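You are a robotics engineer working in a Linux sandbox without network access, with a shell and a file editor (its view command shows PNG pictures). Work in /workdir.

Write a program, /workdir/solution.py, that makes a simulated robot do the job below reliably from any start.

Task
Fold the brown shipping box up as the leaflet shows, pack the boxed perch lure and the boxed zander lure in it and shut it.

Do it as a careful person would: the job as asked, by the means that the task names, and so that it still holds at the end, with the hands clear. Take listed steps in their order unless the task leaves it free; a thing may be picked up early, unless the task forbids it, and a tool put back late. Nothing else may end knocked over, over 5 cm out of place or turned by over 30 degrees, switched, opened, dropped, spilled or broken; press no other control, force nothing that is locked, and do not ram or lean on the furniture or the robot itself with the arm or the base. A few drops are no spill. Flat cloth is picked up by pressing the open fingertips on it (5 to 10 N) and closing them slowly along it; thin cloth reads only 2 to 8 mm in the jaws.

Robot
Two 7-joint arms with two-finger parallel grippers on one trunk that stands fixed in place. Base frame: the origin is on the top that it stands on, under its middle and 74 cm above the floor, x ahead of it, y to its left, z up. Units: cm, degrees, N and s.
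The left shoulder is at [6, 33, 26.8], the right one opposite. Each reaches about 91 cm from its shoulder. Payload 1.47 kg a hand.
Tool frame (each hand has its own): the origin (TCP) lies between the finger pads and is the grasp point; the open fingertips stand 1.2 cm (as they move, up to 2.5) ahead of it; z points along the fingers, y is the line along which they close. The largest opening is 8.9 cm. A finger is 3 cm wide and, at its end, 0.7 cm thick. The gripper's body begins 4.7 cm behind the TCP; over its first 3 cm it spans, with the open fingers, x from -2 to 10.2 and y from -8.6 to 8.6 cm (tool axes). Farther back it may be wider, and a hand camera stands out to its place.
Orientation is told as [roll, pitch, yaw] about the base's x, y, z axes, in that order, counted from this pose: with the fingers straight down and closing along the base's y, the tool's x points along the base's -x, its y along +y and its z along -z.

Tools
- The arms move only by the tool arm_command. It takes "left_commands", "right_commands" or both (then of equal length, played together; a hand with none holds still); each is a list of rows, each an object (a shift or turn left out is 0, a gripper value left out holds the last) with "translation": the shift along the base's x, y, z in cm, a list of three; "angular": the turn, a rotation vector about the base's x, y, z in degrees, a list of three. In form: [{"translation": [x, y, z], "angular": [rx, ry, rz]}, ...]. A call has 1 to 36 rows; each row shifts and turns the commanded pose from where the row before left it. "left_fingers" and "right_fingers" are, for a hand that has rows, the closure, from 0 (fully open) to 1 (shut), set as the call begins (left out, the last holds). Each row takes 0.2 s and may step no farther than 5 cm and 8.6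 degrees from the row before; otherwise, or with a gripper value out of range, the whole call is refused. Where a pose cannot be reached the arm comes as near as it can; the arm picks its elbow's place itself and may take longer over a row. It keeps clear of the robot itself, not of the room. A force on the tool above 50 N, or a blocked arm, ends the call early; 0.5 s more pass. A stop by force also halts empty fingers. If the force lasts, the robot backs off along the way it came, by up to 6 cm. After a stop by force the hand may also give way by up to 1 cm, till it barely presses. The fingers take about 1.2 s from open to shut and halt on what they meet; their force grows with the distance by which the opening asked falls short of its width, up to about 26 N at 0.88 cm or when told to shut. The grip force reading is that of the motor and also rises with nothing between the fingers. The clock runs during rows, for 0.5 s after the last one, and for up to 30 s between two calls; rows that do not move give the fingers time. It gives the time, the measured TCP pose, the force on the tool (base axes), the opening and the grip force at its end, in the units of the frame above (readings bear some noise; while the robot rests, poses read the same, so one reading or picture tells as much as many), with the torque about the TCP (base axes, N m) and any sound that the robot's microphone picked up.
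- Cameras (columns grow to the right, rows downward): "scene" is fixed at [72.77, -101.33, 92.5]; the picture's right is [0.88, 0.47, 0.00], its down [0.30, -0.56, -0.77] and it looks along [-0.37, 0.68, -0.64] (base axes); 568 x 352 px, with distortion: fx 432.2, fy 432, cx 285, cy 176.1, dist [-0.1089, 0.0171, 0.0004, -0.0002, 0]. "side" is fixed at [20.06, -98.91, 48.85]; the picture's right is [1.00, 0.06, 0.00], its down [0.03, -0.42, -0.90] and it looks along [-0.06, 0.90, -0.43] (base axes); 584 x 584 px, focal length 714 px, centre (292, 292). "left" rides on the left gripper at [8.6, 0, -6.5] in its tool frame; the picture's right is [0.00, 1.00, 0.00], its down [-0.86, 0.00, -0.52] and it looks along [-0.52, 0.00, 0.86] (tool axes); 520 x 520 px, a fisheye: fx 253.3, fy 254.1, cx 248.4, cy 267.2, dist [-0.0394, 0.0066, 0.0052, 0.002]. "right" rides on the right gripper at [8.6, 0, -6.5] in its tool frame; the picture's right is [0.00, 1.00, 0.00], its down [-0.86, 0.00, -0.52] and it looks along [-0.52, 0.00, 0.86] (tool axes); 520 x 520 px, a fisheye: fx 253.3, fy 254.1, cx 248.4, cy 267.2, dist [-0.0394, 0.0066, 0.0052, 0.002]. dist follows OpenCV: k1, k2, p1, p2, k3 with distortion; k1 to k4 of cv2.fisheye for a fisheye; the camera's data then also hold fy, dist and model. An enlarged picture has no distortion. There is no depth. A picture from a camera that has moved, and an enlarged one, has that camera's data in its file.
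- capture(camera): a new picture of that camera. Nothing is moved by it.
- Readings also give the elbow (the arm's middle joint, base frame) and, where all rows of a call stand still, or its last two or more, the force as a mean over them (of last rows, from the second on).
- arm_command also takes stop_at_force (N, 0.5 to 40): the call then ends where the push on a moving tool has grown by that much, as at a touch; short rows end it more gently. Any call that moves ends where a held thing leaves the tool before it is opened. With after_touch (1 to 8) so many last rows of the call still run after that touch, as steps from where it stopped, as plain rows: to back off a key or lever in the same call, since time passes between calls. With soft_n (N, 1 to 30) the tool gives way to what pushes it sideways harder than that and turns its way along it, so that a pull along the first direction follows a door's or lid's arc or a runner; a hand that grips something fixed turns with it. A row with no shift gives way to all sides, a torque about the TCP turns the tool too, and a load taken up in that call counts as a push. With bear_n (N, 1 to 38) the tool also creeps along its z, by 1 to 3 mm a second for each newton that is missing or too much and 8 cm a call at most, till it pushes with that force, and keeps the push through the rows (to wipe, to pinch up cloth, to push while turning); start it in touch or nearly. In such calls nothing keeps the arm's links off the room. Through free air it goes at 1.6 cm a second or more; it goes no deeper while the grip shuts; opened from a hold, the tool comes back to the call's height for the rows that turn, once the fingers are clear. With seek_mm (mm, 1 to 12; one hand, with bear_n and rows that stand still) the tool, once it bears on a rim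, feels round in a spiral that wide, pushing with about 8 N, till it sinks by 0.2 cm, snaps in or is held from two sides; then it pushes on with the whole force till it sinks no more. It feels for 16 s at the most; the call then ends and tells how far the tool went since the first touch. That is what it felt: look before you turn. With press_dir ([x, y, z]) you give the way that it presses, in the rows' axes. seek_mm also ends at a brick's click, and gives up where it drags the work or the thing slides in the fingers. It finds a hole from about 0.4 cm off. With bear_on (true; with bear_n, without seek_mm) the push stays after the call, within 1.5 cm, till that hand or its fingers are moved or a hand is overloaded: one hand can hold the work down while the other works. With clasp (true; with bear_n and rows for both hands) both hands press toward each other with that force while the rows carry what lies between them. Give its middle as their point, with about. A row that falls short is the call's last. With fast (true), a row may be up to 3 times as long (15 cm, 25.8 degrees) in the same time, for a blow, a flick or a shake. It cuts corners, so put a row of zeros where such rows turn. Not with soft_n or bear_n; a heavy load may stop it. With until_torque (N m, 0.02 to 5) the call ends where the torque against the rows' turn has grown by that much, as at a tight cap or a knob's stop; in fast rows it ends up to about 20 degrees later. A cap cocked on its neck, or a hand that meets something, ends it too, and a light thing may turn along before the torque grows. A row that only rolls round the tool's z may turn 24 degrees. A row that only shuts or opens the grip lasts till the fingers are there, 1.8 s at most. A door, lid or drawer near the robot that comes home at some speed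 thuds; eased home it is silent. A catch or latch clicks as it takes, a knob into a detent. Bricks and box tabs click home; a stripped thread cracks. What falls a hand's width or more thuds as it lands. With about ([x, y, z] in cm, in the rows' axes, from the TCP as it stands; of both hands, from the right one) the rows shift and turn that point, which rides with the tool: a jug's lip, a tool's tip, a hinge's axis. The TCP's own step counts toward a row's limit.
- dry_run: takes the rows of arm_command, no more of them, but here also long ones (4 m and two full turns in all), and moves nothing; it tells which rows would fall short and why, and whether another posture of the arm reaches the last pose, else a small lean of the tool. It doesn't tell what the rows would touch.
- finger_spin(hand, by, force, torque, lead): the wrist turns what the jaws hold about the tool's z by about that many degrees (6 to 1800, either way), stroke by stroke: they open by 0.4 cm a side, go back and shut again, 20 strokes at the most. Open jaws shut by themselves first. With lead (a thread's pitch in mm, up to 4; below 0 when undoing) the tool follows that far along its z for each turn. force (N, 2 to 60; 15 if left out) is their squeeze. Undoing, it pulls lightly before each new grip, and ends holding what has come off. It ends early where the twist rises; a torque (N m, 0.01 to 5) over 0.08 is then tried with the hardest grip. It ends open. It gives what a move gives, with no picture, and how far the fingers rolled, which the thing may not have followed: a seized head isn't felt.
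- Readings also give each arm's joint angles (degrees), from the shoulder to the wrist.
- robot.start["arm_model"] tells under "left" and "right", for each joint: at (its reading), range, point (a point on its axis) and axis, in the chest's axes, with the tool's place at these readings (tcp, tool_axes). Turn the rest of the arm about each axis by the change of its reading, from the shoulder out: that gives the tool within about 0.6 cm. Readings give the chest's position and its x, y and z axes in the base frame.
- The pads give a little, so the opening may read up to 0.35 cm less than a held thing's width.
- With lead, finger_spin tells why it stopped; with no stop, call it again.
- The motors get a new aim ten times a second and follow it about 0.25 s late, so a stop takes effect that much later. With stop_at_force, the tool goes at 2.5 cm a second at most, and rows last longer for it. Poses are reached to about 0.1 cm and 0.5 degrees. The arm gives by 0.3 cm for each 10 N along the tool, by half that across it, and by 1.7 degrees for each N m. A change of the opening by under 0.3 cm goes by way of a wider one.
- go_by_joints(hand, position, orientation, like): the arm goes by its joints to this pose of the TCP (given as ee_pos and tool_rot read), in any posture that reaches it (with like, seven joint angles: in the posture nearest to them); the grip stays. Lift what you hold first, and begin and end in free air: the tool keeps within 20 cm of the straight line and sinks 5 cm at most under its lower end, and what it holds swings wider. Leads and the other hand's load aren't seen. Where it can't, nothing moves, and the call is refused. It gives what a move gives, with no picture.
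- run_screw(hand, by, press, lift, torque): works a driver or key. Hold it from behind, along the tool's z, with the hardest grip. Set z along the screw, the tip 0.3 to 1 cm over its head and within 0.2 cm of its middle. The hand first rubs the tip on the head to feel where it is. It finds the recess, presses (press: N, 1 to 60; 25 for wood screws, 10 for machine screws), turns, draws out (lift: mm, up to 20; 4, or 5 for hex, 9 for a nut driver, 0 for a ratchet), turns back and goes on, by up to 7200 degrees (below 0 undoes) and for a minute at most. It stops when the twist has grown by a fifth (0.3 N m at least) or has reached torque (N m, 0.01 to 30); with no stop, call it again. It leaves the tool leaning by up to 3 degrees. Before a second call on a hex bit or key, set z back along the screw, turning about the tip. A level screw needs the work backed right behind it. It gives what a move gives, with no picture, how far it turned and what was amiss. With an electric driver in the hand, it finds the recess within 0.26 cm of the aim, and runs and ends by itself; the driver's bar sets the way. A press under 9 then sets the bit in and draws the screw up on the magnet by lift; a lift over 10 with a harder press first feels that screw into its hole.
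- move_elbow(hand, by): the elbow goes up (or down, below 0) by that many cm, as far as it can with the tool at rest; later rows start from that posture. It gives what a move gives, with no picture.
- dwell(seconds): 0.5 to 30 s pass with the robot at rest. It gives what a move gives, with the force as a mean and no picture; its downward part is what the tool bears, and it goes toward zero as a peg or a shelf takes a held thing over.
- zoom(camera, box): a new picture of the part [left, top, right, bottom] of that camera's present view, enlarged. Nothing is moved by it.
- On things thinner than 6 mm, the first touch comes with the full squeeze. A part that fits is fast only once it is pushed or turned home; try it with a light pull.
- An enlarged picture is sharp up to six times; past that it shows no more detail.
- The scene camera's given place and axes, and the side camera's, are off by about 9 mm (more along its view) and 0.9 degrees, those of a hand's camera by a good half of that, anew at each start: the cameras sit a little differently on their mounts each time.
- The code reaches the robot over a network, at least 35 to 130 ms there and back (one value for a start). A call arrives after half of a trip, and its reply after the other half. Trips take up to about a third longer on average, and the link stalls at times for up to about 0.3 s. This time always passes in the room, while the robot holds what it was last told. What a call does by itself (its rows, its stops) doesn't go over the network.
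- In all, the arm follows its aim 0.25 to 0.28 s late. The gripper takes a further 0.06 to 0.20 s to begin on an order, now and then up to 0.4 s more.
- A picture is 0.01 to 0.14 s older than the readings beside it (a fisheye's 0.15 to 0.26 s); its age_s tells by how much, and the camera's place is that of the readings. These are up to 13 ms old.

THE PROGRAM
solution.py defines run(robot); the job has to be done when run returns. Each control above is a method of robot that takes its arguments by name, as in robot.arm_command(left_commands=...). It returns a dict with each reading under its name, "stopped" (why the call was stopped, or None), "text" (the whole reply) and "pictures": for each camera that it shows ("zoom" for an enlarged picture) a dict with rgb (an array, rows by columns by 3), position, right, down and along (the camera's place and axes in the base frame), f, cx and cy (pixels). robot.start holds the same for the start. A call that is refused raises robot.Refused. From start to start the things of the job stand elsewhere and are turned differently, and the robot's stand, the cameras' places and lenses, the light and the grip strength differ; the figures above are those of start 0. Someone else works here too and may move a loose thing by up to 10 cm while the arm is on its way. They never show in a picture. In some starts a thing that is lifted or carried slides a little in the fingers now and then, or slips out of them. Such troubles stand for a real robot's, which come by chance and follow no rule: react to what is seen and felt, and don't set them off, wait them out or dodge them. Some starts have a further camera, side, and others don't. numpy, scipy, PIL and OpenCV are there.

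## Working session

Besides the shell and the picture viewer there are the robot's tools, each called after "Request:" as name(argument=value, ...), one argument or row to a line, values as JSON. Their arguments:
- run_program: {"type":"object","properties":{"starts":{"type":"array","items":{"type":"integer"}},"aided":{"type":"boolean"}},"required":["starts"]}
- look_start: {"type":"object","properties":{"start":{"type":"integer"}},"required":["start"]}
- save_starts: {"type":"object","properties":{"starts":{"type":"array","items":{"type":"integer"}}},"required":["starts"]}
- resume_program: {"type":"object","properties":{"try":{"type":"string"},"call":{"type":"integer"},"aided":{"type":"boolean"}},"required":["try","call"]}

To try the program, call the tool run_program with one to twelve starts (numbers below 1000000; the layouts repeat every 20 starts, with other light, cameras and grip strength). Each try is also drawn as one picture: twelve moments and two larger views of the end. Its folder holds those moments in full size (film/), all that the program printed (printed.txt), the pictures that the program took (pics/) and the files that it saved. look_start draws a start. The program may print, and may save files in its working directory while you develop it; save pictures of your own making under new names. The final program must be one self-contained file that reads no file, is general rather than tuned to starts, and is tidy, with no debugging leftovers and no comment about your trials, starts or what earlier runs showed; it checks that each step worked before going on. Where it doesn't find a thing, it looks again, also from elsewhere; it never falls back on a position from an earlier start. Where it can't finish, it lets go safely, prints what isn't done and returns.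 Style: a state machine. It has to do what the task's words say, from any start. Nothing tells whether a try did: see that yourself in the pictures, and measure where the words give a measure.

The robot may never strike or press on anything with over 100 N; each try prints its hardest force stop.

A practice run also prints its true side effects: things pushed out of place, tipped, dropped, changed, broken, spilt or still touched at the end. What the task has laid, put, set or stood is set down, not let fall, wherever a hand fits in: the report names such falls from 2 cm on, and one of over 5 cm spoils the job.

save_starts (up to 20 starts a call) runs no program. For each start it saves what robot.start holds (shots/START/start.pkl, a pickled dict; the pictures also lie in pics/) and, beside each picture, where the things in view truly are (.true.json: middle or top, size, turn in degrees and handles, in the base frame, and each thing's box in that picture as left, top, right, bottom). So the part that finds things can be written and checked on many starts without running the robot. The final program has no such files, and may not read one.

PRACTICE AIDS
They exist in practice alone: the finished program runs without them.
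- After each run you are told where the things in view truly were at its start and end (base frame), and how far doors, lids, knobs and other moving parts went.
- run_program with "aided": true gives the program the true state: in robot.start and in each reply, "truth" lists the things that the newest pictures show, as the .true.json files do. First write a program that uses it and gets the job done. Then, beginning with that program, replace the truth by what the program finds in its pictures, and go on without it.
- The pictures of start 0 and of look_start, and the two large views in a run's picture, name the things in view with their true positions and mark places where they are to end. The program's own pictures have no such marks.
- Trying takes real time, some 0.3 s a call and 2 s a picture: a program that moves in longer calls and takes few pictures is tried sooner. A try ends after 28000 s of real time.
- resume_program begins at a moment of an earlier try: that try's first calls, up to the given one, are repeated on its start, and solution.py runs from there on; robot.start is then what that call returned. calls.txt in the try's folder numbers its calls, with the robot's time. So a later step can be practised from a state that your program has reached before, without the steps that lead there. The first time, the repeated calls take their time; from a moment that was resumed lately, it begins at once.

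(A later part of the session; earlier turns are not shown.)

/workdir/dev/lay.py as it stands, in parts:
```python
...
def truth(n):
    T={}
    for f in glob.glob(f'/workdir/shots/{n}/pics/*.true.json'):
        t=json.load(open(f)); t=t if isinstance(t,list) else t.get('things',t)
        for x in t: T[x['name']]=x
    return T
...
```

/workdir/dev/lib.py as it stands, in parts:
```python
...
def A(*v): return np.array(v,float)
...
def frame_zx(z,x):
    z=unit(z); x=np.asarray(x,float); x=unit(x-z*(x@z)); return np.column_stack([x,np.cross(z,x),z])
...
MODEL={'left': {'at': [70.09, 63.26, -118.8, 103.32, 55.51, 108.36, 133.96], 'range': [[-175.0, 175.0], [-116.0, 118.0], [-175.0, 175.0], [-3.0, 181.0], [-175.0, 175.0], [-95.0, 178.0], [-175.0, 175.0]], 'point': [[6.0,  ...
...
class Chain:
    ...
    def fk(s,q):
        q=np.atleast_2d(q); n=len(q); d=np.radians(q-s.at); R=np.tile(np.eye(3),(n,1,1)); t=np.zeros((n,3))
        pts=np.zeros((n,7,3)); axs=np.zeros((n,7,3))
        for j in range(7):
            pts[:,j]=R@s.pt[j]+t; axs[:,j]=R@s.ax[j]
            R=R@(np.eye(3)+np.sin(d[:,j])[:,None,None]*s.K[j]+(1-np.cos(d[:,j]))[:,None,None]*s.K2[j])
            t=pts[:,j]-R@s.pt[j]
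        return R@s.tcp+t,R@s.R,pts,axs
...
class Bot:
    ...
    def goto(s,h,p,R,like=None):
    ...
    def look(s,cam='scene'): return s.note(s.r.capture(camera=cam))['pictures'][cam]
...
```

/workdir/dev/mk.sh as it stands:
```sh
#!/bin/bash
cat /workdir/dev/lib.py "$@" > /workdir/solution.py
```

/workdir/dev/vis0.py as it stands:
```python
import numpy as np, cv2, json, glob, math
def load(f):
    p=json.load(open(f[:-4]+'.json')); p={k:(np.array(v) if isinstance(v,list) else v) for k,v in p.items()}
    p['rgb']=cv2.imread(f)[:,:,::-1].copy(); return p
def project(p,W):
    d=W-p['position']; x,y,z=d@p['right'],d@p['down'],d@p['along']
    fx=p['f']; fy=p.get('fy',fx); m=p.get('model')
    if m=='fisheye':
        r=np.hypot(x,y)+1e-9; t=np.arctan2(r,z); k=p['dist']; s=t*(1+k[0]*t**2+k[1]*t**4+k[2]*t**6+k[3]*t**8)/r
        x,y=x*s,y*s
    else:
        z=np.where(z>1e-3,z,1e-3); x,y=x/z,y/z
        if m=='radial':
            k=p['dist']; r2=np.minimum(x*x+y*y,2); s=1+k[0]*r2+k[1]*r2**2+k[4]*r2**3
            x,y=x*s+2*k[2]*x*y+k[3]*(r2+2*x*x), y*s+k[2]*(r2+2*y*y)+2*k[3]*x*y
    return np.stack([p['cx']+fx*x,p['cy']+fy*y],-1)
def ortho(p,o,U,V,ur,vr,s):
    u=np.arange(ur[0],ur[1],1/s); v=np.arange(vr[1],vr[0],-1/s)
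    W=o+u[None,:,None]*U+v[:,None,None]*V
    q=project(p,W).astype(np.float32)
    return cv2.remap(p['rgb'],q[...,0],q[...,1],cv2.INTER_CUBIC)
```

View /workdir/tmp/lay0.png

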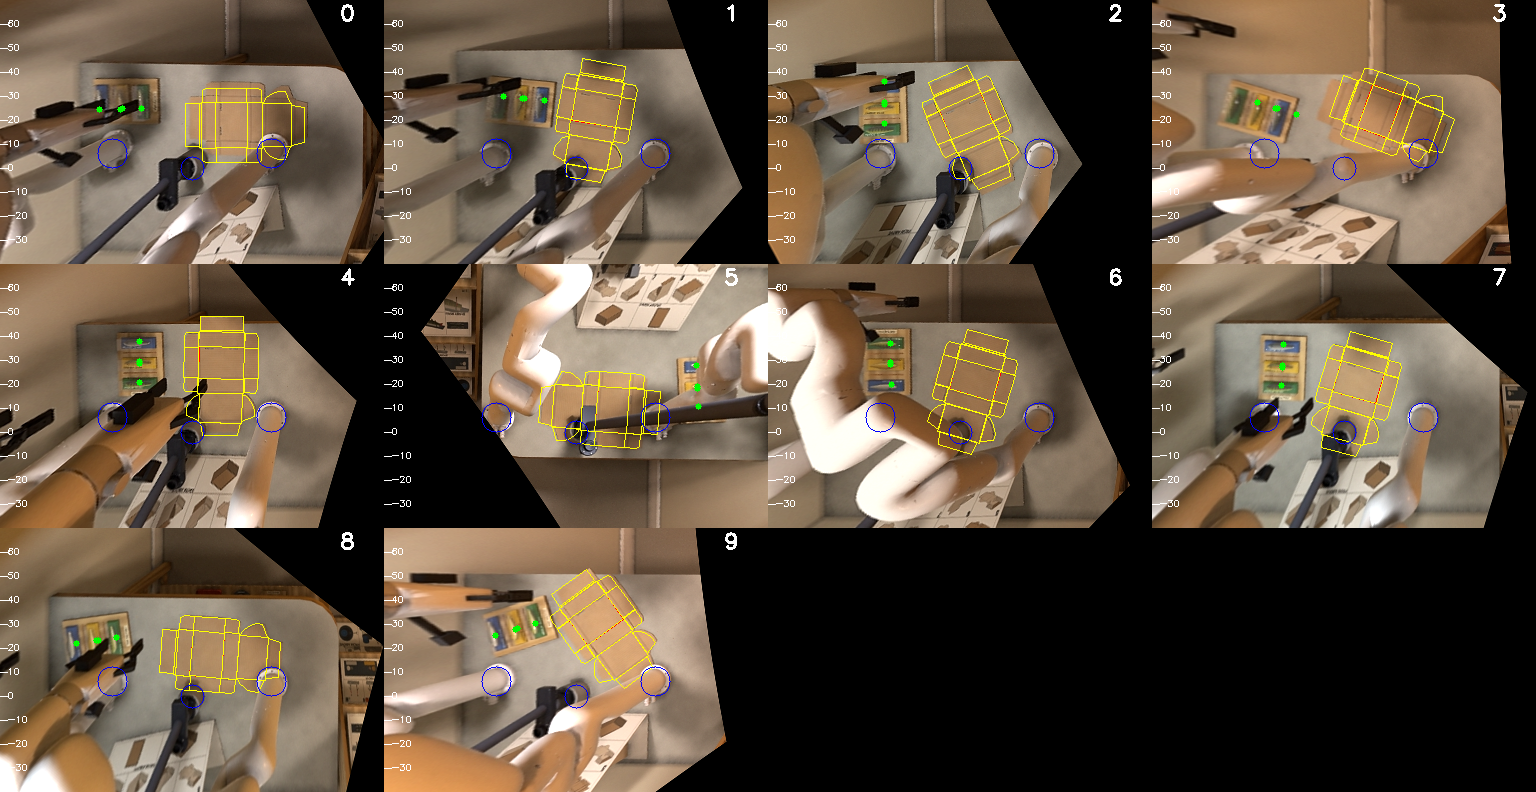

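View /workdir/tmp/lay1.png

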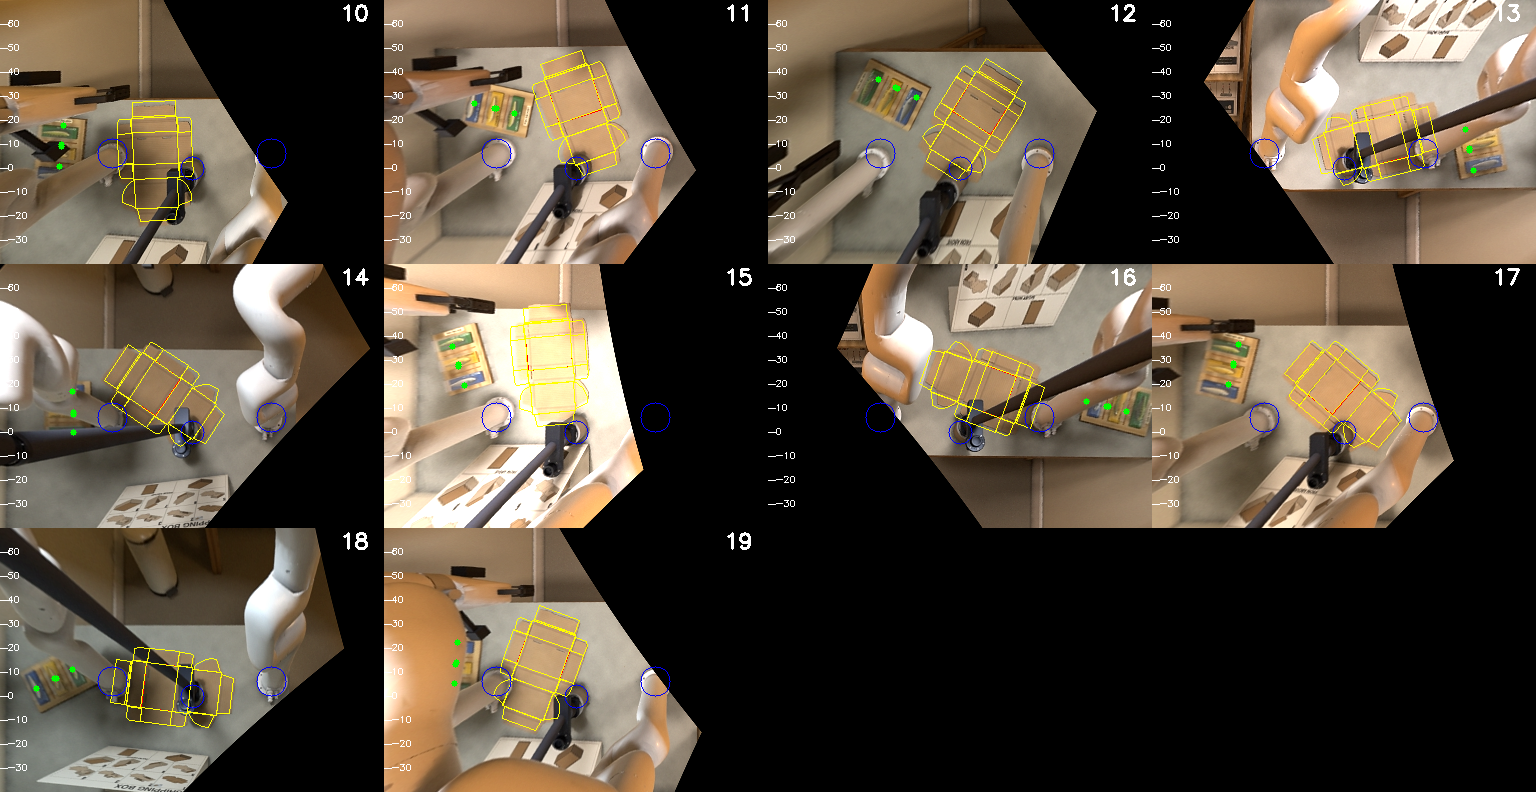

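```bash
cd /workdir; cat > dev/e25.py <<'E'
def run(robot):
    b=Bot(robot); SG={'left':1,'right':-1}
    for (x,y,z),d in(((33,22,32),(1,0)),((32,24,30),(0,-1)),((30,17,26),(0.5,1))):
        for h,s in SG.items():
            b.goto(h,A(x,s*y,z),frame_zx(-Z,A(d[0],s*d[1],0)))
        for h in SG:
            b.look(h); print(h,b.last[h+'_joint angles'],b.last[h+'_elbow'],b.last['clock'])
E
dev/mk.sh dev/e25.py; python3 - <<'E'
import sys; sys.path.insert(0,'dev')
from lib import *
for h in MODEL:
    c=Chain(MODEL[h],A(0,0,26.8)); P,Q,pts,axs=c.fk(np.zeros(7)); print(h,P,Q[0],pts[0],axs[0],sep='\n')
for q4 in (20,60,100,140,150,155,160,165,170,175):
    P,Q,pts,axs=c.fk([0,0,0,q4,0,0,0]); print(q4,np.linalg.norm(pts[0,4]-pts[0,0]))
E
python3 -c "
import sys; sys.path.insert(0,'/workdir/dev')
from lay import truth
for k,v in truth(5).items(): print(k,v)
" | cut -c1-260 | head -12
```

```text
left
[[ -4.09  32.99 115.04]]
[[-1. -0.  0.]
 [ 0. -1. -0.]
 [ 0. -0.  1.]]
[[  6.    33.    26.8 ]
 [  6.    33.    26.8 ]
 [  5.99  33.    56.1 ]
 [ 11.24  33.    56.11]
 [  3.5   33.    90.36]
 [  3.5   33.    90.36]
 [ -4.09  32.99 100.06]]
[[ 0.  0. -1.]
 [ 0.  1.  0.]
 [-0.  0. -1.]
 [-0.  1.  0.]
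 [-0.  0. -1.]
 [ 0.  1.  0.]
 [-0.  0. -1.]]
right
[[ -4.1  -32.99 115.04]]
[[-1.  0.  0.]
 [-0. -1.  0.]
 [ 0.  0.  1.]]
[[  6.   -33.    26.8 ]
 [  6.   -33.    26.8 ]
 [  6.   -33.    56.1 ]
 [ 11.25 -33.    56.11]
 [  3.5  -33.    90.36]
 [  3.5  -33.    90.36]
 [ -4.1  -33.   100.06]]
[[ 0.  0.  1.]
 [ 0.  1.  0.]
 [ 0.  0.  1.]
 [ 0.  1. -0.]
 [ 0.  0.  1.]
 [-0.  1. -0.]
 [ 0.  0.  1.]]
20 64.8713377140331
60 61.545177619601205
100 50.861032906309305
140 34.16639142124808
150 29.300737007876894
155 26.794693525691972
160 24.24967732968005
165 21.674769240085524
170 19.08145375600191
175 16.485448471327466
brown shipping box {'name': 'brown shipping box', 'centre': [9.3, -15.2, 0.2], 'size': [18.8, 13.3, 0.3], 'yaw': -4.0, 'tilt': 0, 'foot_top_z': [0.0, 0.3]}
boxed perch lure {'name': 'boxed perch lure', 'centre': [10.5, -51.1, 1.9], 'size': [14.5, 4.8, 2.0], 'yaw': -87.0, 'tilt': 0, 'foot_top_z': [0.9, 2.9]}
brown shipping box inside {'name': 'brown shipping box inside', 'top': [9.3, -15.0, 0.3], 'size': [16.1, 9.6], 'yaw': -4.0}
boxed zander lure {'name': 'boxed zander lure', 'centre': [19.1, -50.7, 1.9], 'size': [14.5, 4.8, 2.0], 'yaw': -87.0, 'tilt': 0, 'foot_top_z': [0.9, 2.9]}
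shipping box leaflet {'name': 'shipping box leaflet', 'centre': [52.6, -19.9, 13.3], 'size': [42.0, 19.3, 26.5], 'yaw': -91.0, 'tilt': 0, 'foot_top_z': [0.0, 26.5], 'box': [-28, 158, 343, 483]}
order board {'name': 'order board', 'centre': [18.3, -50.7, 0.6], 'size': [19.0, 27.0, 1.2], 'yaw': -87.0, 'tilt': 0, 'foot_top_z': [0.0, 1.2], 'box': [-12, 69, 33, 135]}
brown shipping box right back ear {'name': 'brown shipping box right back ear', 'centre': [22.3, -6.8, 0.2], 'handles': [[22.1, -4.5, 0.2]], 'moves': 'turns', 'axis': [1.0, -0.07, 0.0], 'pivot': [22.2, -9.7, 0.2], 'now': 0.0, 'shut_open': [90.0, 0.0], 'box': [
boxed roach lure {'name': 'boxed roach lure', 'centre': [27.7, -50.2, 1.9], 'size': [14.5, 4.8, 2.0], 'yaw': -87.0, 'tilt': 0, 'foot_top_z': [0.9, 2.9], 'box': [-6, 104, 3, 119]}
brown shipping box right lid wing {'name': 'brown shipping box right lid wing', 'centre': [21.7, 3.3, 0.2], 'handles': [[24.1, 4.6, 0.2]], 'moves': 'turns', 'axis': [-0.07, -1.0, 0.0], 'pivot': [19.5, 3.1, 0.2], 'now': 0.0, 'shut_open': [90.0, 0.0], 'box': [27
brown shipping box right side {'name': 'brown shipping box right side', 'centre': [21.7, -16.0, 0.2], 'moves': 'turns', 'axis': [-0.07, -1.0, 0.0], 'pivot': [18.7, -15.8, 0.2], 'now': -0.0, 'shut_open': [90.0, 0.0], 'box': [84, -12, 207, 45]}
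brown shipping box inner wall {'name': 'brown shipping box inner wall', 'centre': [8.2, -31.6, 0.2], 'handles': [[8.1, -33.8, 0.2]], 'moves': 'turns', 'axis': [-1.0, 0.07, 0.0], 'pivot': [8.4, -28.6, 0.2], 'now': 0.0, 'shut_open': [90.0, 0.0]}
brown shipping box right front ear {'name': 'brown shipping box right front ear', 'centre': [21.1, -25.3, 0.2], 'handles': [[20.5, -27.5, 0.2]], 'moves': 'turns', 'axis': [-1.0, 0.07, 0.0], 'pivot': [21.4, -22.3, 0.2], 'now': -0.0, 'shut_open': [90.0, 0.0], 'b
```

Request:
run_program(
  starts=[1,4,5,10,13,18],
  aided=true,
)

```text
start 1: the program ran to its end; ended at 20 s after 12 calls; force stops 0; side effects: none; picture: runs/041_start1/film.png
truly, at the start (base frame, cm): brown shipping box middle [24.9, -8.4, 0.2], turned 80.0 degrees; boxed perch lure middle [29.8, 30.1, 1.9], turned 174.0 degrees; brown shipping box inside top [24.7, -8.4, 0.3], turned 80.0 degrees; boxed zander lure middle [28.9, 21.6, 1.9], turned 174.0 degrees; brown shipping box inner wall middle [41.1, -11.3, 0.2], turned to -0.0 degrees (shut 90.0, open 0.0); brown shipping box wall top middle [37.8, -10.7, 0.2], turned to -0.0 degrees (shut 90.0, open 0.0); brown shipping box front wall middle [34.5, -10.1, 0.2], turned to -0.0 degrees (shut 90.0, open 0.0); brown shipping box right front ear middle [36.2, 2.2, 0.2], turned to -0.0 degrees (shut 90.0, open 0.0); brown shipping box left front ear middle [31.8, -22.3, 0.2], turned to -0.0 degrees (shut 90.0, open 0.0); brown shipping box right side middle [27.1, 3.9, 0.2], turned to -0.0 degrees (shut 90.0, open 0.0); boxed roach lure middle [28.0, 13.0, 1.9], turned 174.0 degrees; brown shipping box left side middle [22.7, -20.6, 0.2], turned to -0.0 degrees (shut 90.0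, open 0.0); brown shipping box back wall middle [15.3, -6.6, 0.2], turned to -0.0 degrees (shut 90.0, open 0.0); brown shipping box right back ear middle [18.0, 5.5, 0.2], turned to 0.0 degrees (shut 90.0, open 0.0); order board middle [29.0, 22.4, 0.6], turned 174.0 degrees; brown shipping box left back ear middle [13.6, -19.0, 0.2], turned to 0.0 degrees (shut 90.0, open 0.0)
truly, at the end (base frame, cm): brown shipping box middle [24.9, -8.4, 0.2], turned 80.0 degrees; boxed perch lure middle [29.8, 30.1, 1.9], turned 174.0 degrees; brown shipping box inside top [24.7, -8.4, 0.3], turned 80.0 degrees; boxed zander lure middle [28.9, 21.6, 1.9], turned 174.0 degrees; brown shipping box left front ear middle [31.8, -22.3, 0.2], turned to -0.0 degrees (shut 90.0, open 0.0); brown shipping box left side middle [22.7, -20.6, 0.2], turned to -0.0 degrees (shut 90.0, open 0.0); brown shipping box front wall middle [34.5, -10.1, 0.2], turned to -0.0 degrees (shut 90.0, open 0.0); brown shipping box wall top middle [37.8, -10.7, 0.2], turned to -0.0 degrees (shut 90.0, open 0.0); brown shipping box inner wall middle [41.1, -11.3, 0.2], turned to -0.0 degrees (shut 90.0, open 0.0); boxed roach lure middle [28.0, 13.0, 1.9], turned 174.0 degrees; order board middle [29.0, 22.4, 0.6], turned 174.0 degrees; brown shipping box left back ear middle [13.6, -19.0, 0.2], turned to 0.0 degrees (shut 90.0, open 0.0); brown shipping box back wall middle [15.3, -6.6, 0.2], turned to -0.0 degrees (shut 90.0, open 0.0); brown shipping box right front ear middle [36.2, 2.2, 0.2], turned to -0.0 degrees (shut 90.0, open 0.0); brown shipping box right side middle [27.1, 3.9, 0.2], turned to -0.0 degrees (shut 90.0, open 0.0); brown shipping box right back ear middle [18.0, 5.5, 0.2], turned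 to 0.0 degrees (shut 90.0, open 0.0)
truly, parts that move: brown shipping box inner wall turns from 90 (shut) to 0 (open) degrees: -0 at the start, -0 to -0 on the way, -0 at the end; brown shipping box wall top turns from 90 (shut) to 0 (open) degrees: -0 at the start, -0 to -0 on the way, -0 at the end; brown shipping box front wall turns from 90 (shut) to 0 (open) degrees: -0 at the start, -0 to -0 on the way, -0 at the end; brown shipping box right front ear turns from 90 (shut) to 0 (open) degrees: -0 at the start, -0 to -0 on the way, -0 at the end; brown shipping box left front ear turns from 90 (shut) to 0 (open) degrees: -0 at the start, -0 to -0 on the way, -0 at the end; brown shipping box right side turns from 90 (shut) to 0 (open) degrees: -0 at the start, -0 to -0 on the way, -0 at the end; brown shipping box left side turns from 90 (shut) to 0 (open) degrees: -0 at the start, -0 to -0 on the way, -0 at the end; brown shipping box back wall turns from 90 (shut) to 0 (open) degrees: -0 at the start, -0 to -0 on the way, -0 at the end
  TEXT 1 the left forearm leant on something, up to 60 N
  TEXT 1 hardest press of base, trunk or arm so far: 59 N
  TEXT 1 stopped (left hand): the arm was blocked; the commanded pose is now the measured one
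goto stopped stopped (left hand): the arm was blocked; the commanded pose is now the measured one
  TEXT 2 hardest press of base, trunk or arm so far: 59 N
left [24.9, -17.6, -13.3, 118.9, 10.7, 87.3, 29.3] [2.97, 35.66, 56.47] 8.5
right [22.3, -36.9, -0.1, 134.2, -0.1, 82.8, 22.2] [-6.35, -38.2, 53.43] 8.5
  TEXT 5 the left forearm leant on something, up to 33 N
  TEXT 5 hardest press of base, trunk or arm so far: 59 N
  TEXT 5 stopped (left hand): the arm was blocked; the commanded pose is now the measured one
goto stopped stopped (left hand): the arm was blocked; the commanded pose is now the measured one
  TEXT 6 hardest press of base, trunk or arm so far: 59 N
left [17.0, -24.3, -4.4, 125.4, 9.3, 85.7, -3.8] [-0.82, 35.39, 55.69] 13.8
right [19.8, -40.7, -0.5, 139.8, -0.3, 80.9, -70.7] [-8.29, -38.35, 52.15] 13.8
  TEXT 9 the left forearm leant on something, up to 21 N
  TEXT 9 hardest press of base, trunk or arm so far: 59 N
  TEXT 9 stopped (left hand): the arm was blocked (forearm on something outside); the commanded pose is now the measured one
goto stopped stopped (left hand): the arm was blocked (forearm on something outside); the commanded pose is now the measured one
  TEXT 10 hardest press of base, trunk or arm so far: 59 N
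left [22.7, -29.6, -1.5, 133.1, 6.0, 80.8, 36.9] [-3.37, 37.2, 55.05] 20.0
right [31.4, -37.7, 1.6, 144.6, 1.3, 73.2, 95.9] [-5.99, -40.27, 53.21] 20.0

start 4: the program ran to its end; ended at 19 s after 12 calls; force stops 0; side effects: none; picture: runs/041_start4/film.png
truly, at the start (base frame, cm): brown shipping box middle [28.8, -12.2, 0.2], turned 89.0 degrees; boxed perch lure middle [20.7, 21.9, 1.9], turned -90.0 degrees; brown shipping box inside top [28.6, -12.2, 0.3], turned 89.0 degrees; boxed zander lure middle [29.3, 22.0, 1.9], turned -90.0 degrees; brown shipping box left front ear middle [37.9, -24.8, 0.2], turned to -0.0 degrees (shut 90.0, open 0.0); brown shipping box wall top middle [41.9, -12.3, 0.2], turned to -0.0 degrees (shut 90.0, open 0.0); boxed roach lure middle [37.9, 22.0, 1.9], turned -90.0 degrees; brown shipping box inner wall middle [45.2, -12.4, 0.2], turned to -0.0 degrees (shut 90.0, open 0.0); brown shipping box front wall middle [38.5, -12.3, 0.2], turned to -0.0 degrees (shut 90.0, open 0.0); order board middle [28.5, 22.0, 0.6], turned -90.0 degrees; brown shipping box left side middle [28.6, -24.7, 0.2], turned to -0.0 degrees (shut 90.0, open 0.0); brown shipping box right front ear middle [38.1, 0.1, 0.2], turned to -0.0 degrees (shut 90.0, open 0.0); brown shipping box right side middle [28.9, 0.2, 0.2], turned to -0.0 degrees (shut 90.0, open 0.0); brown shipping box left back ear middle [19.4, -24.6, 0.2], turned to 0.0 degrees (shut 90.0, open 0.0); brown shipping box back wall middle [19.0, -12.1, 0.2], turned to -0.0 degrees (shut 90.0, open 0.0); brown shipping box right back ear middle [19.6, 0.3, 0.2], turned to 0.0 degrees (shut 90.0, open 0.0)
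truly, at the end (base frame, cm): brown shipping box middle [28.8, -12.2, 0.2], turned 89.0 degrees; boxed perch lure middle [20.7, 21.9, 1.9], turned -90.0 degrees; brown shipping box inside top [28.6, -12.2, 0.3], turned 89.0 degrees; boxed zander lure middle [29.3, 22.0, 1.9], turned -90.0 degrees; brown shipping box left side middle [28.6, -24.7, 0.2], turned to -0.0 degrees (shut 90.0, open 0.0); brown shipping box front wall middle [38.5, -12.3, 0.2], turned to -0.0 degrees (shut 90.0, open 0.0); brown shipping box left front ear middle [37.9, -24.8, 0.2], turned to -0.0 degrees (shut 90.0, open 0.0); boxed roach lure middle [37.9, 22.0, 1.9], turned -90.0 degrees; brown shipping box back wall middle [19.0, -12.1, 0.2], turned to -0.0 degrees (shut 90.0, open 0.0); brown shipping box wall top middle [41.9, -12.3, 0.2], turned to -0.0 degrees (shut 90.0, open 0.0); brown shipping box left back ear middle [19.4, -24.6, 0.2], turned to 0.0 degrees (shut 90.0, open 0.0); order board middle [28.5, 22.0, 0.6], turned -90.0 degrees; brown shipping box inner wall middle [45.2, -12.4, 0.2], turned to -0.0 degrees (shut 90.0, open 0.0); brown shipping box right side middle [28.9, 0.2, 0.2], turned to -0.0 degrees (shut 90.0, open 0.0); brown shipping box right front ear middle [38.1, 0.1, 0.2], turned to -0.0 degrees (shut 90.0, open 0.0); brown shipping box right back ear middle [19.6, 0.3, 0.2], turned to 0.0 degrees (shut 90.0, open 0.0)
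truly, parts that move: brown shipping box left front ear turns from 90 (shut) to 0 (open) degrees: -0 at the start, -0 to -0 on the way, -0 at the end; brown shipping box wall top turns from 90 (shut) to 0 (open) degrees: -0 at the start, -0 to -0 on the way, -0 at the end; brown shipping box inner wall turns from 90 (shut) to 0 (open) degrees: -0 at the start, -0 to -0 on the way, -0 at the end; brown shipping box front wall turns from 90 (shut) to 0 (open) degrees: -0 at the start, -0 to -0 on the way, -0 at the end; brown shipping box left side turns from 90 (shut) to 0 (open) degrees: -0 at the start, -0 to -0 on the way, -0 at the end; brown shipping box right front ear turns from 90 (shut) to 0 (open) degrees: -0 at the start, -0 to -0 on the way, -0 at the end; brown shipping box right side turns from 90 (shut) to 0 (open) degrees: -0 at the start, -0 to -0 on the way, -0 at the end; brown shipping box left back ear turns from 90 (shut) to 0 (open) degrees: 0 at the start, 0 to 0 on the way, 0 at the end
  TEXT 1 the left forearm leant on something, up to 60 N
  TEXT 1 hardest press of base, trunk or arm so far: 58 N
  TEXT 1 stopped (left hand): the arm was blocked (forearm on something outside); the commanded pose is now the measured one
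goto stopped stopped (left hand): the arm was blocked (forearm on something outside); the commanded pose is now the measured one
  TEXT 2 hardest press of base, trunk or arm so far: 58 N
left [20.4, -31.0, 4.9, 130.1, 2.0, 81.2, -58.1] [-4.33, 36.36, 54.66] 7.6
right [22.9, -37.1, -0.6, 134.5, -0.3, 82.6, 22.4] [-6.34, -38.45, 53.51] 7.6
  TEXT 5 the left forearm leant on something, up to 44 N
  TEXT 5 hardest press of base, trunk or arm so far: 58 N
  TEXT 5 stopped (left hand): the arm was blocked (forearm on something outside); the commanded pose is now the measured one
goto stopped stopped (left hand): the arm was blocked (forearm on something outside); the commanded pose is now the measured one
  TEXT 6 hardest press of base, trunk or arm so far: 58 N
left [16.2, -34.6, 5.6, 133.6, 2.7, 81.6, -64.9] [-5.78, 36.22, 53.6] 12.2
right [19.8, -40.7, -0.6, 139.7, -0.3, 81.0, -70.9] [-8.29, -38.26, 52.62] 12.2
  TEXT 9 the left forearm leant on something, up to 40 N
  TEXT 9 hardest press of base, trunk or arm so far: 58 N
  TEXT 9 stopped (left hand): the arm was blocked (forearm on something outside); the commanded pose is now the measured one
goto stopped stopped (left hand): the arm was blocked (forearm on something outside); the commanded pose is now the measured one
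  TEXT 10 hardest press of base, trunk or arm so far: 58 N
left [20.6, -35.5, 4.6, 137.0, 2.3, 79.0, -12.4] [-6.26, 37.25, 54.07] 18.5
right [31.4, -37.6, 1.9, 144.5, 1.1, 73.2, 96.0] [-5.98, -40.11, 53.21] 18.5

start 5: the program ran to its end; ended at 21 s after 12 calls; force stops 0; side effects: none; picture: runs/041_start5/film.png
truly, at the start (base frame, cm): brown shipping box middle [9.3, -15.2, 0.2], turned -4.0 degrees; boxed perch lure middle [10.5, -51.1, 1.9], turned -87.0 degrees; brown shipping box inside top [9.3, -15.0, 0.3], turned -4.0 degrees; boxed zander lure middle [19.1, -50.7, 1.9], turned -87.0 degrees; shipping box leaflet middle [52.6, -19.9, 13.3], turned -91.0 degrees; order board middle [18.3, -50.7, 0.6], turned -87.0 degrees; brown shipping box right back ear middle [22.3, -6.8, 0.2], turned to 0.0 degrees (shut 90.0, open 0.0); boxed roach lure middle [27.7, -50.2, 1.9], turned -87.0 degrees; brown shipping box right lid wing middle [21.7, 3.3, 0.2], turned to 0.0 degrees (shut 90.0, open 0.0); brown shipping box right side middle [21.7, -16.0, 0.2], turned to -0.0 degrees (shut 90.0, open 0.0); brown shipping box inner wall middle [8.2, -31.6, 0.2], turned to 0.0 degrees (shut 90.0, open 0.0); brown shipping box right front ear middle [21.1, -25.3, 0.2], turned to -0.0 degrees (shut 90.0, open 0.0); brown shipping box wall top middle [8.4, -28.3, 0.2], turned to 0.0 degrees (shut 90.0, open 0.0)
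truly, at the end (base frame, cm): brown shipping box middle [9.3, -15.2, 0.2], turned -4.0 degrees; boxed perch lure middle [10.5, -51.1, 1.9], turned -87.0 degrees; brown shipping box inside top [9.3, -15.0, 0.3], turned -4.0 degrees; boxed zander lure middle [19.1, -50.7, 1.9], turned -87.0 degrees; brown shipping box right side middle [21.7, -16.0, 0.2], turned to -0.0 degrees (shut 90.0, open 0.0); shipping box leaflet middle [52.6, -19.9, 13.3], turned -91.0 degrees; brown shipping box right front ear middle [21.1, -25.3, 0.2], turned to -0.0 degrees (shut 90.0, open 0.0); brown shipping box right back ear middle [22.3, -6.8, 0.2], turned to 0.0 degrees (shut 90.0, open 0.0); brown shipping box right lid wing middle [21.7, 3.3, 0.2], turned to 0.0 degrees (shut 90.0, open 0.0); brown shipping box lid flap middle [11.1, 12.4, 0.2], turned to -0.0 degrees (shut 90.0, open 0.0); brown shipping box front wall middle [8.7, -24.9, 0.2], turned to -0.0 degrees (shut 90.0, open 0.0); brown shipping box back wall middle [10.0, -5.5, 0.2], turned to -0.0 degrees (shut 90.0, open 0.0); brown shipping box lid middle [10.6, 3.7, 0.2], turned to -0.0 degrees (shut 90.0, open 0.0); brown shipping box wall top middle [8.4, -28.3, 0.2], turned to 0.0 degrees (shut 90.0, open 0.0); brown shipping box inner wall middle [8.2, -31.6, 0.2], turned to 0.0 degrees (shut 90.0, open 0.0); boxed roach lure middle [27.7, -50.2, 1.9], turned -87.0 degrees
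truly, parts that move: brown shipping box right back ear turns from 90 (shut) to 0 (open) degrees: 0 at the start, 0 to 0 on the way, 0 at the end; brown shipping box right lid wing turns from 90 (shut) to 0 (open) degrees: 0 at the start, 0 to 0 on the way, 0 at the end; brown shipping box right side turns from 90 (shut) to 0 (open) degrees: -0 at the start, -0 to -0 on the way, -0 at the end; brown shipping box inner wall turns from 90 (shut) to 0 (open) degrees: 0 at the start, 0 to 0 on the way, 0 at the end; brown shipping box right front ear turns from 90 (shut) to 0 (open) degrees: -0 at the start, -0 to -0 on the way, -0 at the end; brown shipping box wall top turns from 90 (shut) to 0 (open) degrees: 0 at the start, 0 to 0 on the way, 0 at the end; brown shipping box lid flap turns from 90 (shut) to 0 (open) degrees: -0 at the start, -0 to -0 on the way, -0 at the end; brown shipping box lid turns from 90 (shut) to 0 (open) degrees: -0 at the start, -0 to -0 on the way, -0 at the end
left [22.2, -37.0, 0.1, 134.3, -0.2, 82.6, 22.3] [-6.6, 38.15, 53.19] 7.0
right [22.4, -36.8, -0.1, 134.2, 0.0, 82.7, 22.1] [-6.18, -38.04, 53.63] 7.0
left [20.3, -40.8, -0.8, 139.9, -0.5, 80.9, -70.2] [-8.04, 38.66, 52.36] 12.5
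right [19.6, -40.8, -0.4, 139.8, -0.2, 80.9, -70.6] [-8.11, -38.09, 52.5] 12.5
left [31.5, -37.7, 1.9, 144.5, 1.0, 73.3, 95.9] [-5.56, 40.4, 53.34] 20.9
right [31.3, -37.6, 2.1, 144.5, 1.2, 73.4, 96.0] [-5.94, -39.88, 53.54] 20.9

start 10: the program ran to its end; ended at 20 s after 12 calls; force stops 0; side effects: none; picture: runs/041_start10/film.png
truly, at the start (base frame, cm): brown shipping box middle [8.3, 15.3, 0.2], turned 92.0 degrees; boxed perch lure middle [17.6, 53.5, 1.9], turned 84.0 degrees; brown shipping box inside top [8.1, 15.3, 0.3], turned 92.0 degrees; boxed zander lure middle [9.0, 54.3, 1.9], turned 84.0 degrees; boxed roach lure middle [0.5, 55.2, 1.9], turned 84.0 degrees; order board middle [9.8, 54.3, 0.6], turned 84.0 degrees; brown shipping box inner wall middle [24.7, 15.8, 0.2], turned to -0.0 degrees (shut 90.0, open 0.0); brown shipping box left front ear middle [17.9, 3.1, 0.2], turned to -0.0 degrees (shut 90.0, open 0.0); brown shipping box wall top middle [21.4, 15.7, 0.2], turned to -0.0 degrees (shut 90.0, open 0.0); brown shipping box front wall middle [18.0, 15.6, 0.2], turned to -0.0 degrees (shut 90.0, open 0.0); brown shipping box left side middle [8.7, 2.8, 0.2], turned to -0.0 degrees (shut 90.0, open 0.0); brown shipping box right front ear middle [17.1, 28.0, 0.2], turned to -0.0 degrees (shut 90.0, open 0.0)
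truly, at the end (base frame, cm): brown shipping box middle [8.3, 15.3, 0.2], turned 92.0 degrees; boxed perch lure middle [17.6, 53.5, 1.9], turned 84.0 degrees; brown shipping box inside top [8.1, 15.3, 0.3], turned 92.0 degrees; boxed zander lure middle [9.0, 54.3, 1.9], turned 84.0 degrees; brown shipping box inner wall middle [24.7, 15.8, 0.2], turned to -0.0 degrees (shut 90.0, open 0.0); brown shipping box wall top middle [21.4, 15.7, 0.2], turned to -0.0 degrees (shut 90.0, open 0.0); brown shipping box front wall middle [18.0, 15.6, 0.2], turned to -0.0 degrees (shut 90.0, open 0.0); brown shipping box right front ear middle [17.1, 28.0, 0.2], turned to -0.0 degrees (shut 90.0, open 0.0); brown shipping box left front ear middle [17.9, 3.1, 0.2], turned to -0.0 degrees (shut 90.0, open 0.0); brown shipping box right side middle [7.9, 27.7, 0.2], turned to -0.0 degrees (shut 90.0, open 0.0); brown shipping box left side middle [8.7, 2.8, 0.2], turned to -0.0 degrees (shut 90.0, open 0.0); brown shipping box back wall middle [-1.5, 15.0, 0.2], turned to -0.0 degrees (shut 90.0, open 0.0); brown shipping box right back ear middle [-1.4, 27.4, 0.2], turned to 0.0 degrees (shut 90.0, open 0.0)
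truly, parts that move: brown shipping box inner wall turns from 90 (shut) to 0 (open) degrees: -0 at the start, -0 to -0 on the way, -0 at the end; brown shipping box left front ear turns from 90 (shut) to 0 (open) degrees: -0 at the start, -0 to -0 on the way, -0 at the end; brown shipping box wall top turns from 90 (shut) to 0 (open) degrees: -0 at the start, -0 to -0 on the way, -0 at the end; brown shipping box front wall turns from 90 (shut) to 0 (open) degrees: -0 at the start, -0 to -0 on the way, -0 at the end; brown shipping box left side turns from 90 (shut) to 0 (open) degrees: -0 at the start, -0 to -0 on the way, -0 at the end; brown shipping box right front ear turns from 90 (shut) to 0 (open) degrees: -0 at the start, -0 to -0 on the way, -0 at the end; brown shipping box right side turns from 90 (shut) to 0 (open) degrees: -0 at the start, -0 to -0 on the way, -0 at the end; brown shipping box right back ear turns from 90 (shut) to 0 (open) degrees: 0 at the start, 0 to 0 on the way, 0 at the end
left [22.4, -37.2, -0.2, 134.5, -0.2, 82.5, 22.2] [-6.44, 38.06, 53.41] 6.7
right [22.2, -37.2, 0.1, 134.5, -0.1, 82.5, 22.2] [-6.85, -38.18, 53.19] 6.7
left [19.8, -40.7, -0.6, 139.8, -0.2, 80.9, -70.7] [-8.26, 38.31, 52.24] 12.1
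right [19.9, -40.7, -0.7, 139.8, -0.3, 80.8, -70.7] [-8.15, -38.06, 52.36] 12.1
left [31.4, -37.7, 1.8, 144.5, 1.1, 73.3, 96.1] [-5.91, 39.89, 53.22] 20.3
right [31.4, -37.7, 1.9, 144.6, 1.0, 73.2, 95.9] [-5.73, -40.2, 53.2] 20.3

start 13: the program ran to its end; ended at 21 s after 12 calls; force stops 0; side effects: none; picture: runs/041_start13/film.png
truly, at the start (base frame, cm): brown shipping box middle [12.1, -18.0, 0.2], turned 14.0 degrees; boxed perch lure middle [16.0, -50.7, 1.9], turned 101.0 degrees; brown shipping box inside top [12.1, -17.9, 0.3], turned 14.0 degrees; boxed zander lure middle [7.5, -52.4, 1.9], turned 101.0 degrees; boxed roach lure middle [-0.9, -54.0, 1.9], turned 101.0 degrees; order board middle [8.3, -52.2, 0.6], turned 101.0 degrees; shipping box leaflet middle [51.2, -25.3, 13.3], turned -91.0 degrees; brown shipping box right back ear middle [22.0, -6.1, 0.2], turned to 0.0 degrees (shut 90.0, open 0.0); brown shipping box right side middle [24.3, -15.1, 0.2], turned to -0.0 degrees (shut 90.0, open 0.0); brown shipping box right lid wing middle [18.4, 3.3, 0.2], turned to 0.0 degrees (shut 90.0, open 0.0); brown shipping box right front ear middle [26.4, -24.1, 0.2], turned to -0.0 degrees (shut 90.0, open 0.0); brown shipping box inner wall middle [16.0, -34.0, 0.2], turned to 0.0 degrees (shut 90.0, open 0.0); brown shipping box back wall middle [9.8, -8.6, 0.2], turned to -0.0 degrees (shut 90.0, open 0.0); brown shipping box lid middle [7.7, 0.4, 0.2], turned to -0.0 degrees (shut 90.0, open 0.0); brown shipping box left front ear middle [2.2, -30.0, 0.2], turned to -0.0 degrees (shut 90.0, open 0.0); brown shipping box wall top middle [15.3, -30.8, 0.2], turned to 0.0 degrees (shut 90.0, open 0.0)
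truly, at the end (base frame, cm): brown shipping box middle [12.1, -18.0, 0.2], turned 14.0 degrees; boxed perch lure middle [16.0, -50.7, 1.9], turned 101.0 degrees; brown shipping box inside top [12.1, -17.9, 0.3], turned 14.0 degrees; boxed zander lure middle [7.5, -52.4, 1.9], turned 101.0 degrees; brown shipping box right side middle [24.3, -15.1, 0.2], turned to -0.0 degrees (shut 90.0, open 0.0); brown shipping box right front ear middle [26.4, -24.1, 0.2], turned to -0.0 degrees (shut 90.0, open 0.0); shipping box leaflet middle [51.2, -25.3, 13.3], turned -91.0 degrees; brown shipping box right back ear middle [22.0, -6.1, 0.2], turned to 0.0 degrees (shut 90.0, open 0.0); brown shipping box right lid wing middle [18.4, 3.3, 0.2], turned to 0.0 degrees (shut 90.0, open 0.0); brown shipping box front wall middle [14.5, -27.5, 0.2], turned to -0.0 degrees (shut 90.0, open 0.0); brown shipping box wall top middle [15.3, -30.8, 0.2], turned to 0.0 degrees (shut 90.0, open 0.0); brown shipping box back wall middle [9.8, -8.6, 0.2], turned to -0.0 degrees (shut 90.0, open 0.0); brown shipping box inner wall middle [16.0, -34.0, 0.2], turned to 0.0 degrees (shut 90.0, open 0.0); brown shipping box lid flap middle [5.6, 8.9, 0.2], turned to -0.0 degrees (shut 90.0, open 0.0); brown shipping box lid middle [7.7, 0.4, 0.2], turned to -0.0 degrees (shut 90.0, open 0.0); brown shipping box left side middle [0.0, -21.0, 0.2], turned to -0.0 degrees (shut 90.0, open 0.0)
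truly, parts that move: brown shipping box right back ear turns from 90 (shut) to 0 (open) degrees: 0 at the start, 0 to 0 on the way, 0 at the end; brown shipping box right side turns from 90 (shut) to 0 (open) degrees: -0 at the start, -0 to -0 on the way, -0 at the end; brown shipping box right lid wing turns from 90 (shut) to 0 (open) degrees: 0 at the start, 0 to 0 on the way, 0 at the end; brown shipping box right front ear turns from 90 (shut) to 0 (open) degrees: -0 at the start, -0 to -0 on the way, -0 at the end; brown shipping box inner wall turns from 90 (shut) to 0 (open) degrees: 0 at the start, 0 to 0 on the way, 0 at the end; brown shipping box back wall turns from 90 (shut) to 0 (open) degrees: -0 at the start, -0 to -0 on the way, -0 at the end; brown shipping box lid turns from 90 (shut) to 0 (open) degrees: -0 at the start, -0 to -0 on the way, -0 at the end; brown shipping box left front ear turns from 90 (shut) to 0 (open) degrees: -0 at the start, -0 to -0 on the way, -0 at the end
left [22.5, -37.0, -0.3, 134.4, 0.0, 82.6, 22.3] [-6.53, 38.59, 53.64] 6.8
right [22.5, -36.8, -0.2, 134.1, -0.1, 82.8, 22.1] [-6.15, -38.13, 53.5] 6.8
left [19.6, -40.6, -0.5, 139.7, -0.1, 80.9, -70.7] [-8.31, 37.94, 52.65] 12.3
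right [19.9, -40.6, -0.6, 139.7, -0.3, 80.9, -70.8] [-8.22, -38.08, 52.44] 12.3
left [31.3, -37.7, 1.9, 144.5, 1.1, 73.1, 95.8] [-5.41, 39.91, 53.35] 20.7
right [31.5, -37.7, 1.9, 144.6, 1.0, 73.2, 96.3] [-5.86, -40.02, 53.03] 20.7

start 18: the program ran to its end; ended at 20 s after 12 calls; force stops 0; side effects: none; picture: runs/041_start18/film.png
truly, at the start (base frame, cm): brown shipping box middle [3.8, 13.5, 0.2], turned 173.0 degrees; boxed perch lure middle [11.0, 49.7, 1.9], turned 27.0 degrees; brown shipping box inside top [3.8, 13.4, 0.3], turned 173.0 degrees; boxed zander lure middle [7.1, 57.4, 1.9], turned 27.0 degrees; boxed roach lure middle [3.2, 65.0, 1.9], turned 27.0 degrees; order board middle [7.5, 56.6, 0.6], turned 27.0 degrees; brown shipping box left side middle [16.2, 12.1, 0.2], turned to -0.0 degrees (shut 90.0, open 0.0); brown shipping box left back ear middle [15.1, 2.9, 0.2], turned to 0.0 degrees (shut 90.0, open 0.0); brown shipping box left front ear middle [17.2, 21.3, 0.2], turned to -0.0 degrees (shut 90.0, open 0.0); brown shipping box left lid wing middle [12.6, -6.9, 0.2], turned to 0.0 degrees (shut 90.0, open 0.0)
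truly, at the end (base frame, cm): brown shipping box middle [3.8, 13.5, 0.2], turned 173.0 degrees; boxed perch lure middle [11.0, 49.7, 1.9], turned 27.0 degrees; brown shipping box inside top [3.8, 13.4, 0.3], turned 173.0 degrees; boxed zander lure middle [7.1, 57.4, 1.9], turned 27.0 degrees; brown shipping box left front ear middle [17.2, 21.3, 0.2], turned to -0.0 degrees (shut 90.0, open 0.0); brown shipping box left side middle [16.2, 12.1, 0.2], turned to -0.0 degrees (shut 90.0, open 0.0); brown shipping box left lid wing middle [12.6, -6.9, 0.2], turned to 0.0 degrees (shut 90.0, open 0.0); brown shipping box left back ear middle [15.1, 2.9, 0.2], turned to 0.0 degrees (shut 90.0, open 0.0); brown shipping box front wall middle [4.9, 23.2, 0.2], turned to -0.0 degrees (shut 90.0, open 0.0); brown shipping box wall top middle [5.3, 26.6, 0.2], turned to 0.0 degrees (shut 90.0, open 0.0); brown shipping box inner wall middle [5.7, 29.9, 0.2], turned to 0.0 degrees (shut 90.0, open 0.0); brown shipping box lid flap middle [0.6, -13.9, 0.2], turned to -0.0 degrees (shut 90.0, open 0.0); brown shipping box back wall middle [2.6, 3.9, 0.2], turned to -0.0 degrees (shut 90.0, open 0.0); brown shipping box lid middle [1.6, -5.3, 0.2], turned to -0.0 degrees (shut 90.0, open 0.0)
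truly, parts that move: brown shipping box left side turns from 90 (shut) to 0 (open) degrees: -0 at the start, -0 to -0 on the way, -0 at the end; brown shipping box left back ear turns from 90 (shut) to 0 (open) degrees: 0 at the start, 0 to 0 on the way, 0 at the end; brown shipping box left front ear turns from 90 (shut) to 0 (open) degrees: -0 at the start, -0 to -0 on the way, -0 at the end; brown shipping box left lid wing turns from 90 (shut) to 0 (open) degrees: 0 at the start, 0 to 0 on the way, 0 at the end; brown shipping box wall top turns from 90 (shut) to 0 (open) degrees: 0 at the start, 0 to 0 on the way, 0 at the end; brown shipping box front wall turns from 90 (shut) to 0 (open) degrees: -0 at the start, -0 to -0 on the way, -0 at the end; brown shipping box inner wall turns from 90 (shut) to 0 (open) degrees: 0 at the start, 0 to 0 on the way, 0 at the end; brown shipping box lid flap turns from 90 (shut) to 0 (open) degrees: -0 at the start, -0 to -0 on the way, -0 at the end
left [22.3, -37.1, -0.1, 134.5, -0.1, 82.4, 22.3] [-6.59, 38.08, 53.56] 6.7
right [22.3, -37.1, -0.1, 134.4, -0.1, 82.5, 22.1] [-6.71, -38.05, 53.25] 6.7
left [19.9, -40.8, -0.7, 139.9, -0.2, 80.8, -70.5] [-8.24, 38.34, 52.04] 12.1
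right [19.8, -40.8, -0.7, 139.8, -0.3, 80.9, -70.8] [-8.15, -38.52, 52.33] 12.1
left [31.5, -37.9, 1.9, 144.7, 1.0, 73.1, 96.2] [-5.87, 40.11, 53.12] 20.3
right [31.3, -37.8, 2.0, 144.5, 1.1, 73.3, 96.2] [-6.02, -39.9, 53.42] 20.3
```

```bash
cd /workdir; ls -la --time-style=full-iso runs | tail -7; ls runs/041_start1/pics
```

```text
drwxr-xr-x  4 agent agent 4096 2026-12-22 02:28:51.723543445 +0000 040_start15
drwxr-xr-x  4 agent agent 4096 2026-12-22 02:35:10.787559332 +0000 041_start1
drwxr-xr-x  4 agent agent 4096 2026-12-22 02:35:31.135560185 +0000 041_start10
drwxr-xr-x  4 agent agent 4096 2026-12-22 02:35:33.507560285 +0000 041_start13
drwxr-xr-x  4 agent agent 4096 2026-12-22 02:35:10.019559300 +0000 041_start18
drwxr-xr-x  4 agent agent 4096 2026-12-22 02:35:04.547559071 +0000 041_start4
drwxr-xr-x  4 agent agent 4096 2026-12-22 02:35:11.227559351 +0000 041_start5
000_left.json
000_left.png
000_right.json
000_right.png
000_scene.json
000_scene.png
000_side.json
000_side.png
004_left.json
004_left.png
005_right.json
005_right.png
009_left.json
009_left.png
010_right.json
010_right.png
014_left.json
014_left.png
015_right.json
015_right.png
```

View /workdir/runs/041_start1/film.png

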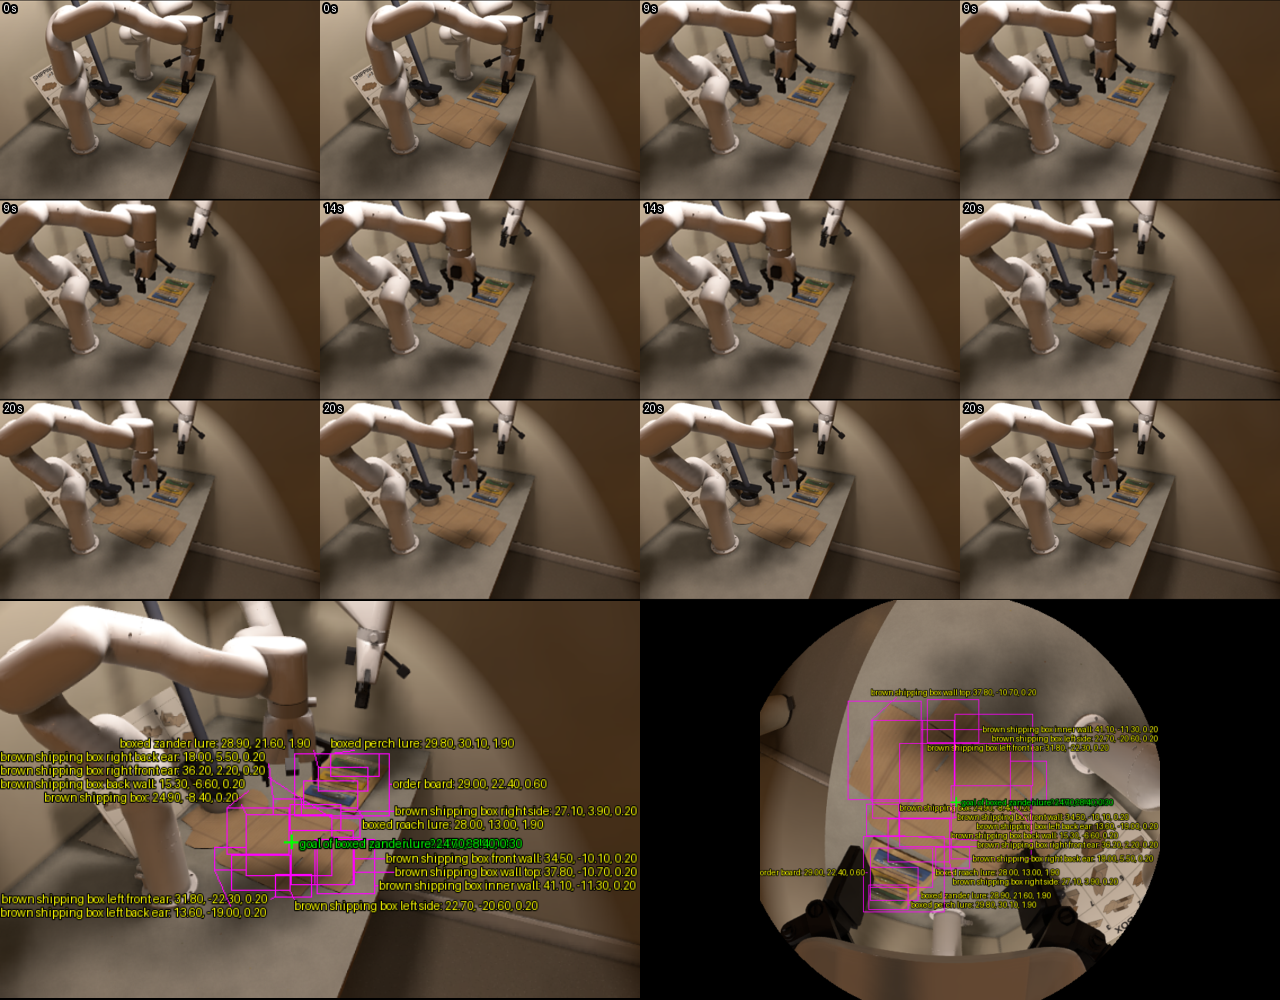

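```bash
cd /workdir; python3 - <<'E'
import cv2,numpy as np,glob
ims=[]
for n in (1,4):
    fs=sorted(glob.glob(f'runs/041_start{n}/pics/*.png'))
    r=[cv2.resize(cv2.imread(f),(400,400)) for f in fs if any(k in f for k in('000_side','000_scene','000_left','000_right','010_right'))]
    ims.append(np.hstack(r[:5] if len(r)>=5 else r+[r[0]*0]))
cv2.imwrite('tmp/a.png',np.vstack(ims))
E
```

```text
(no output)
```

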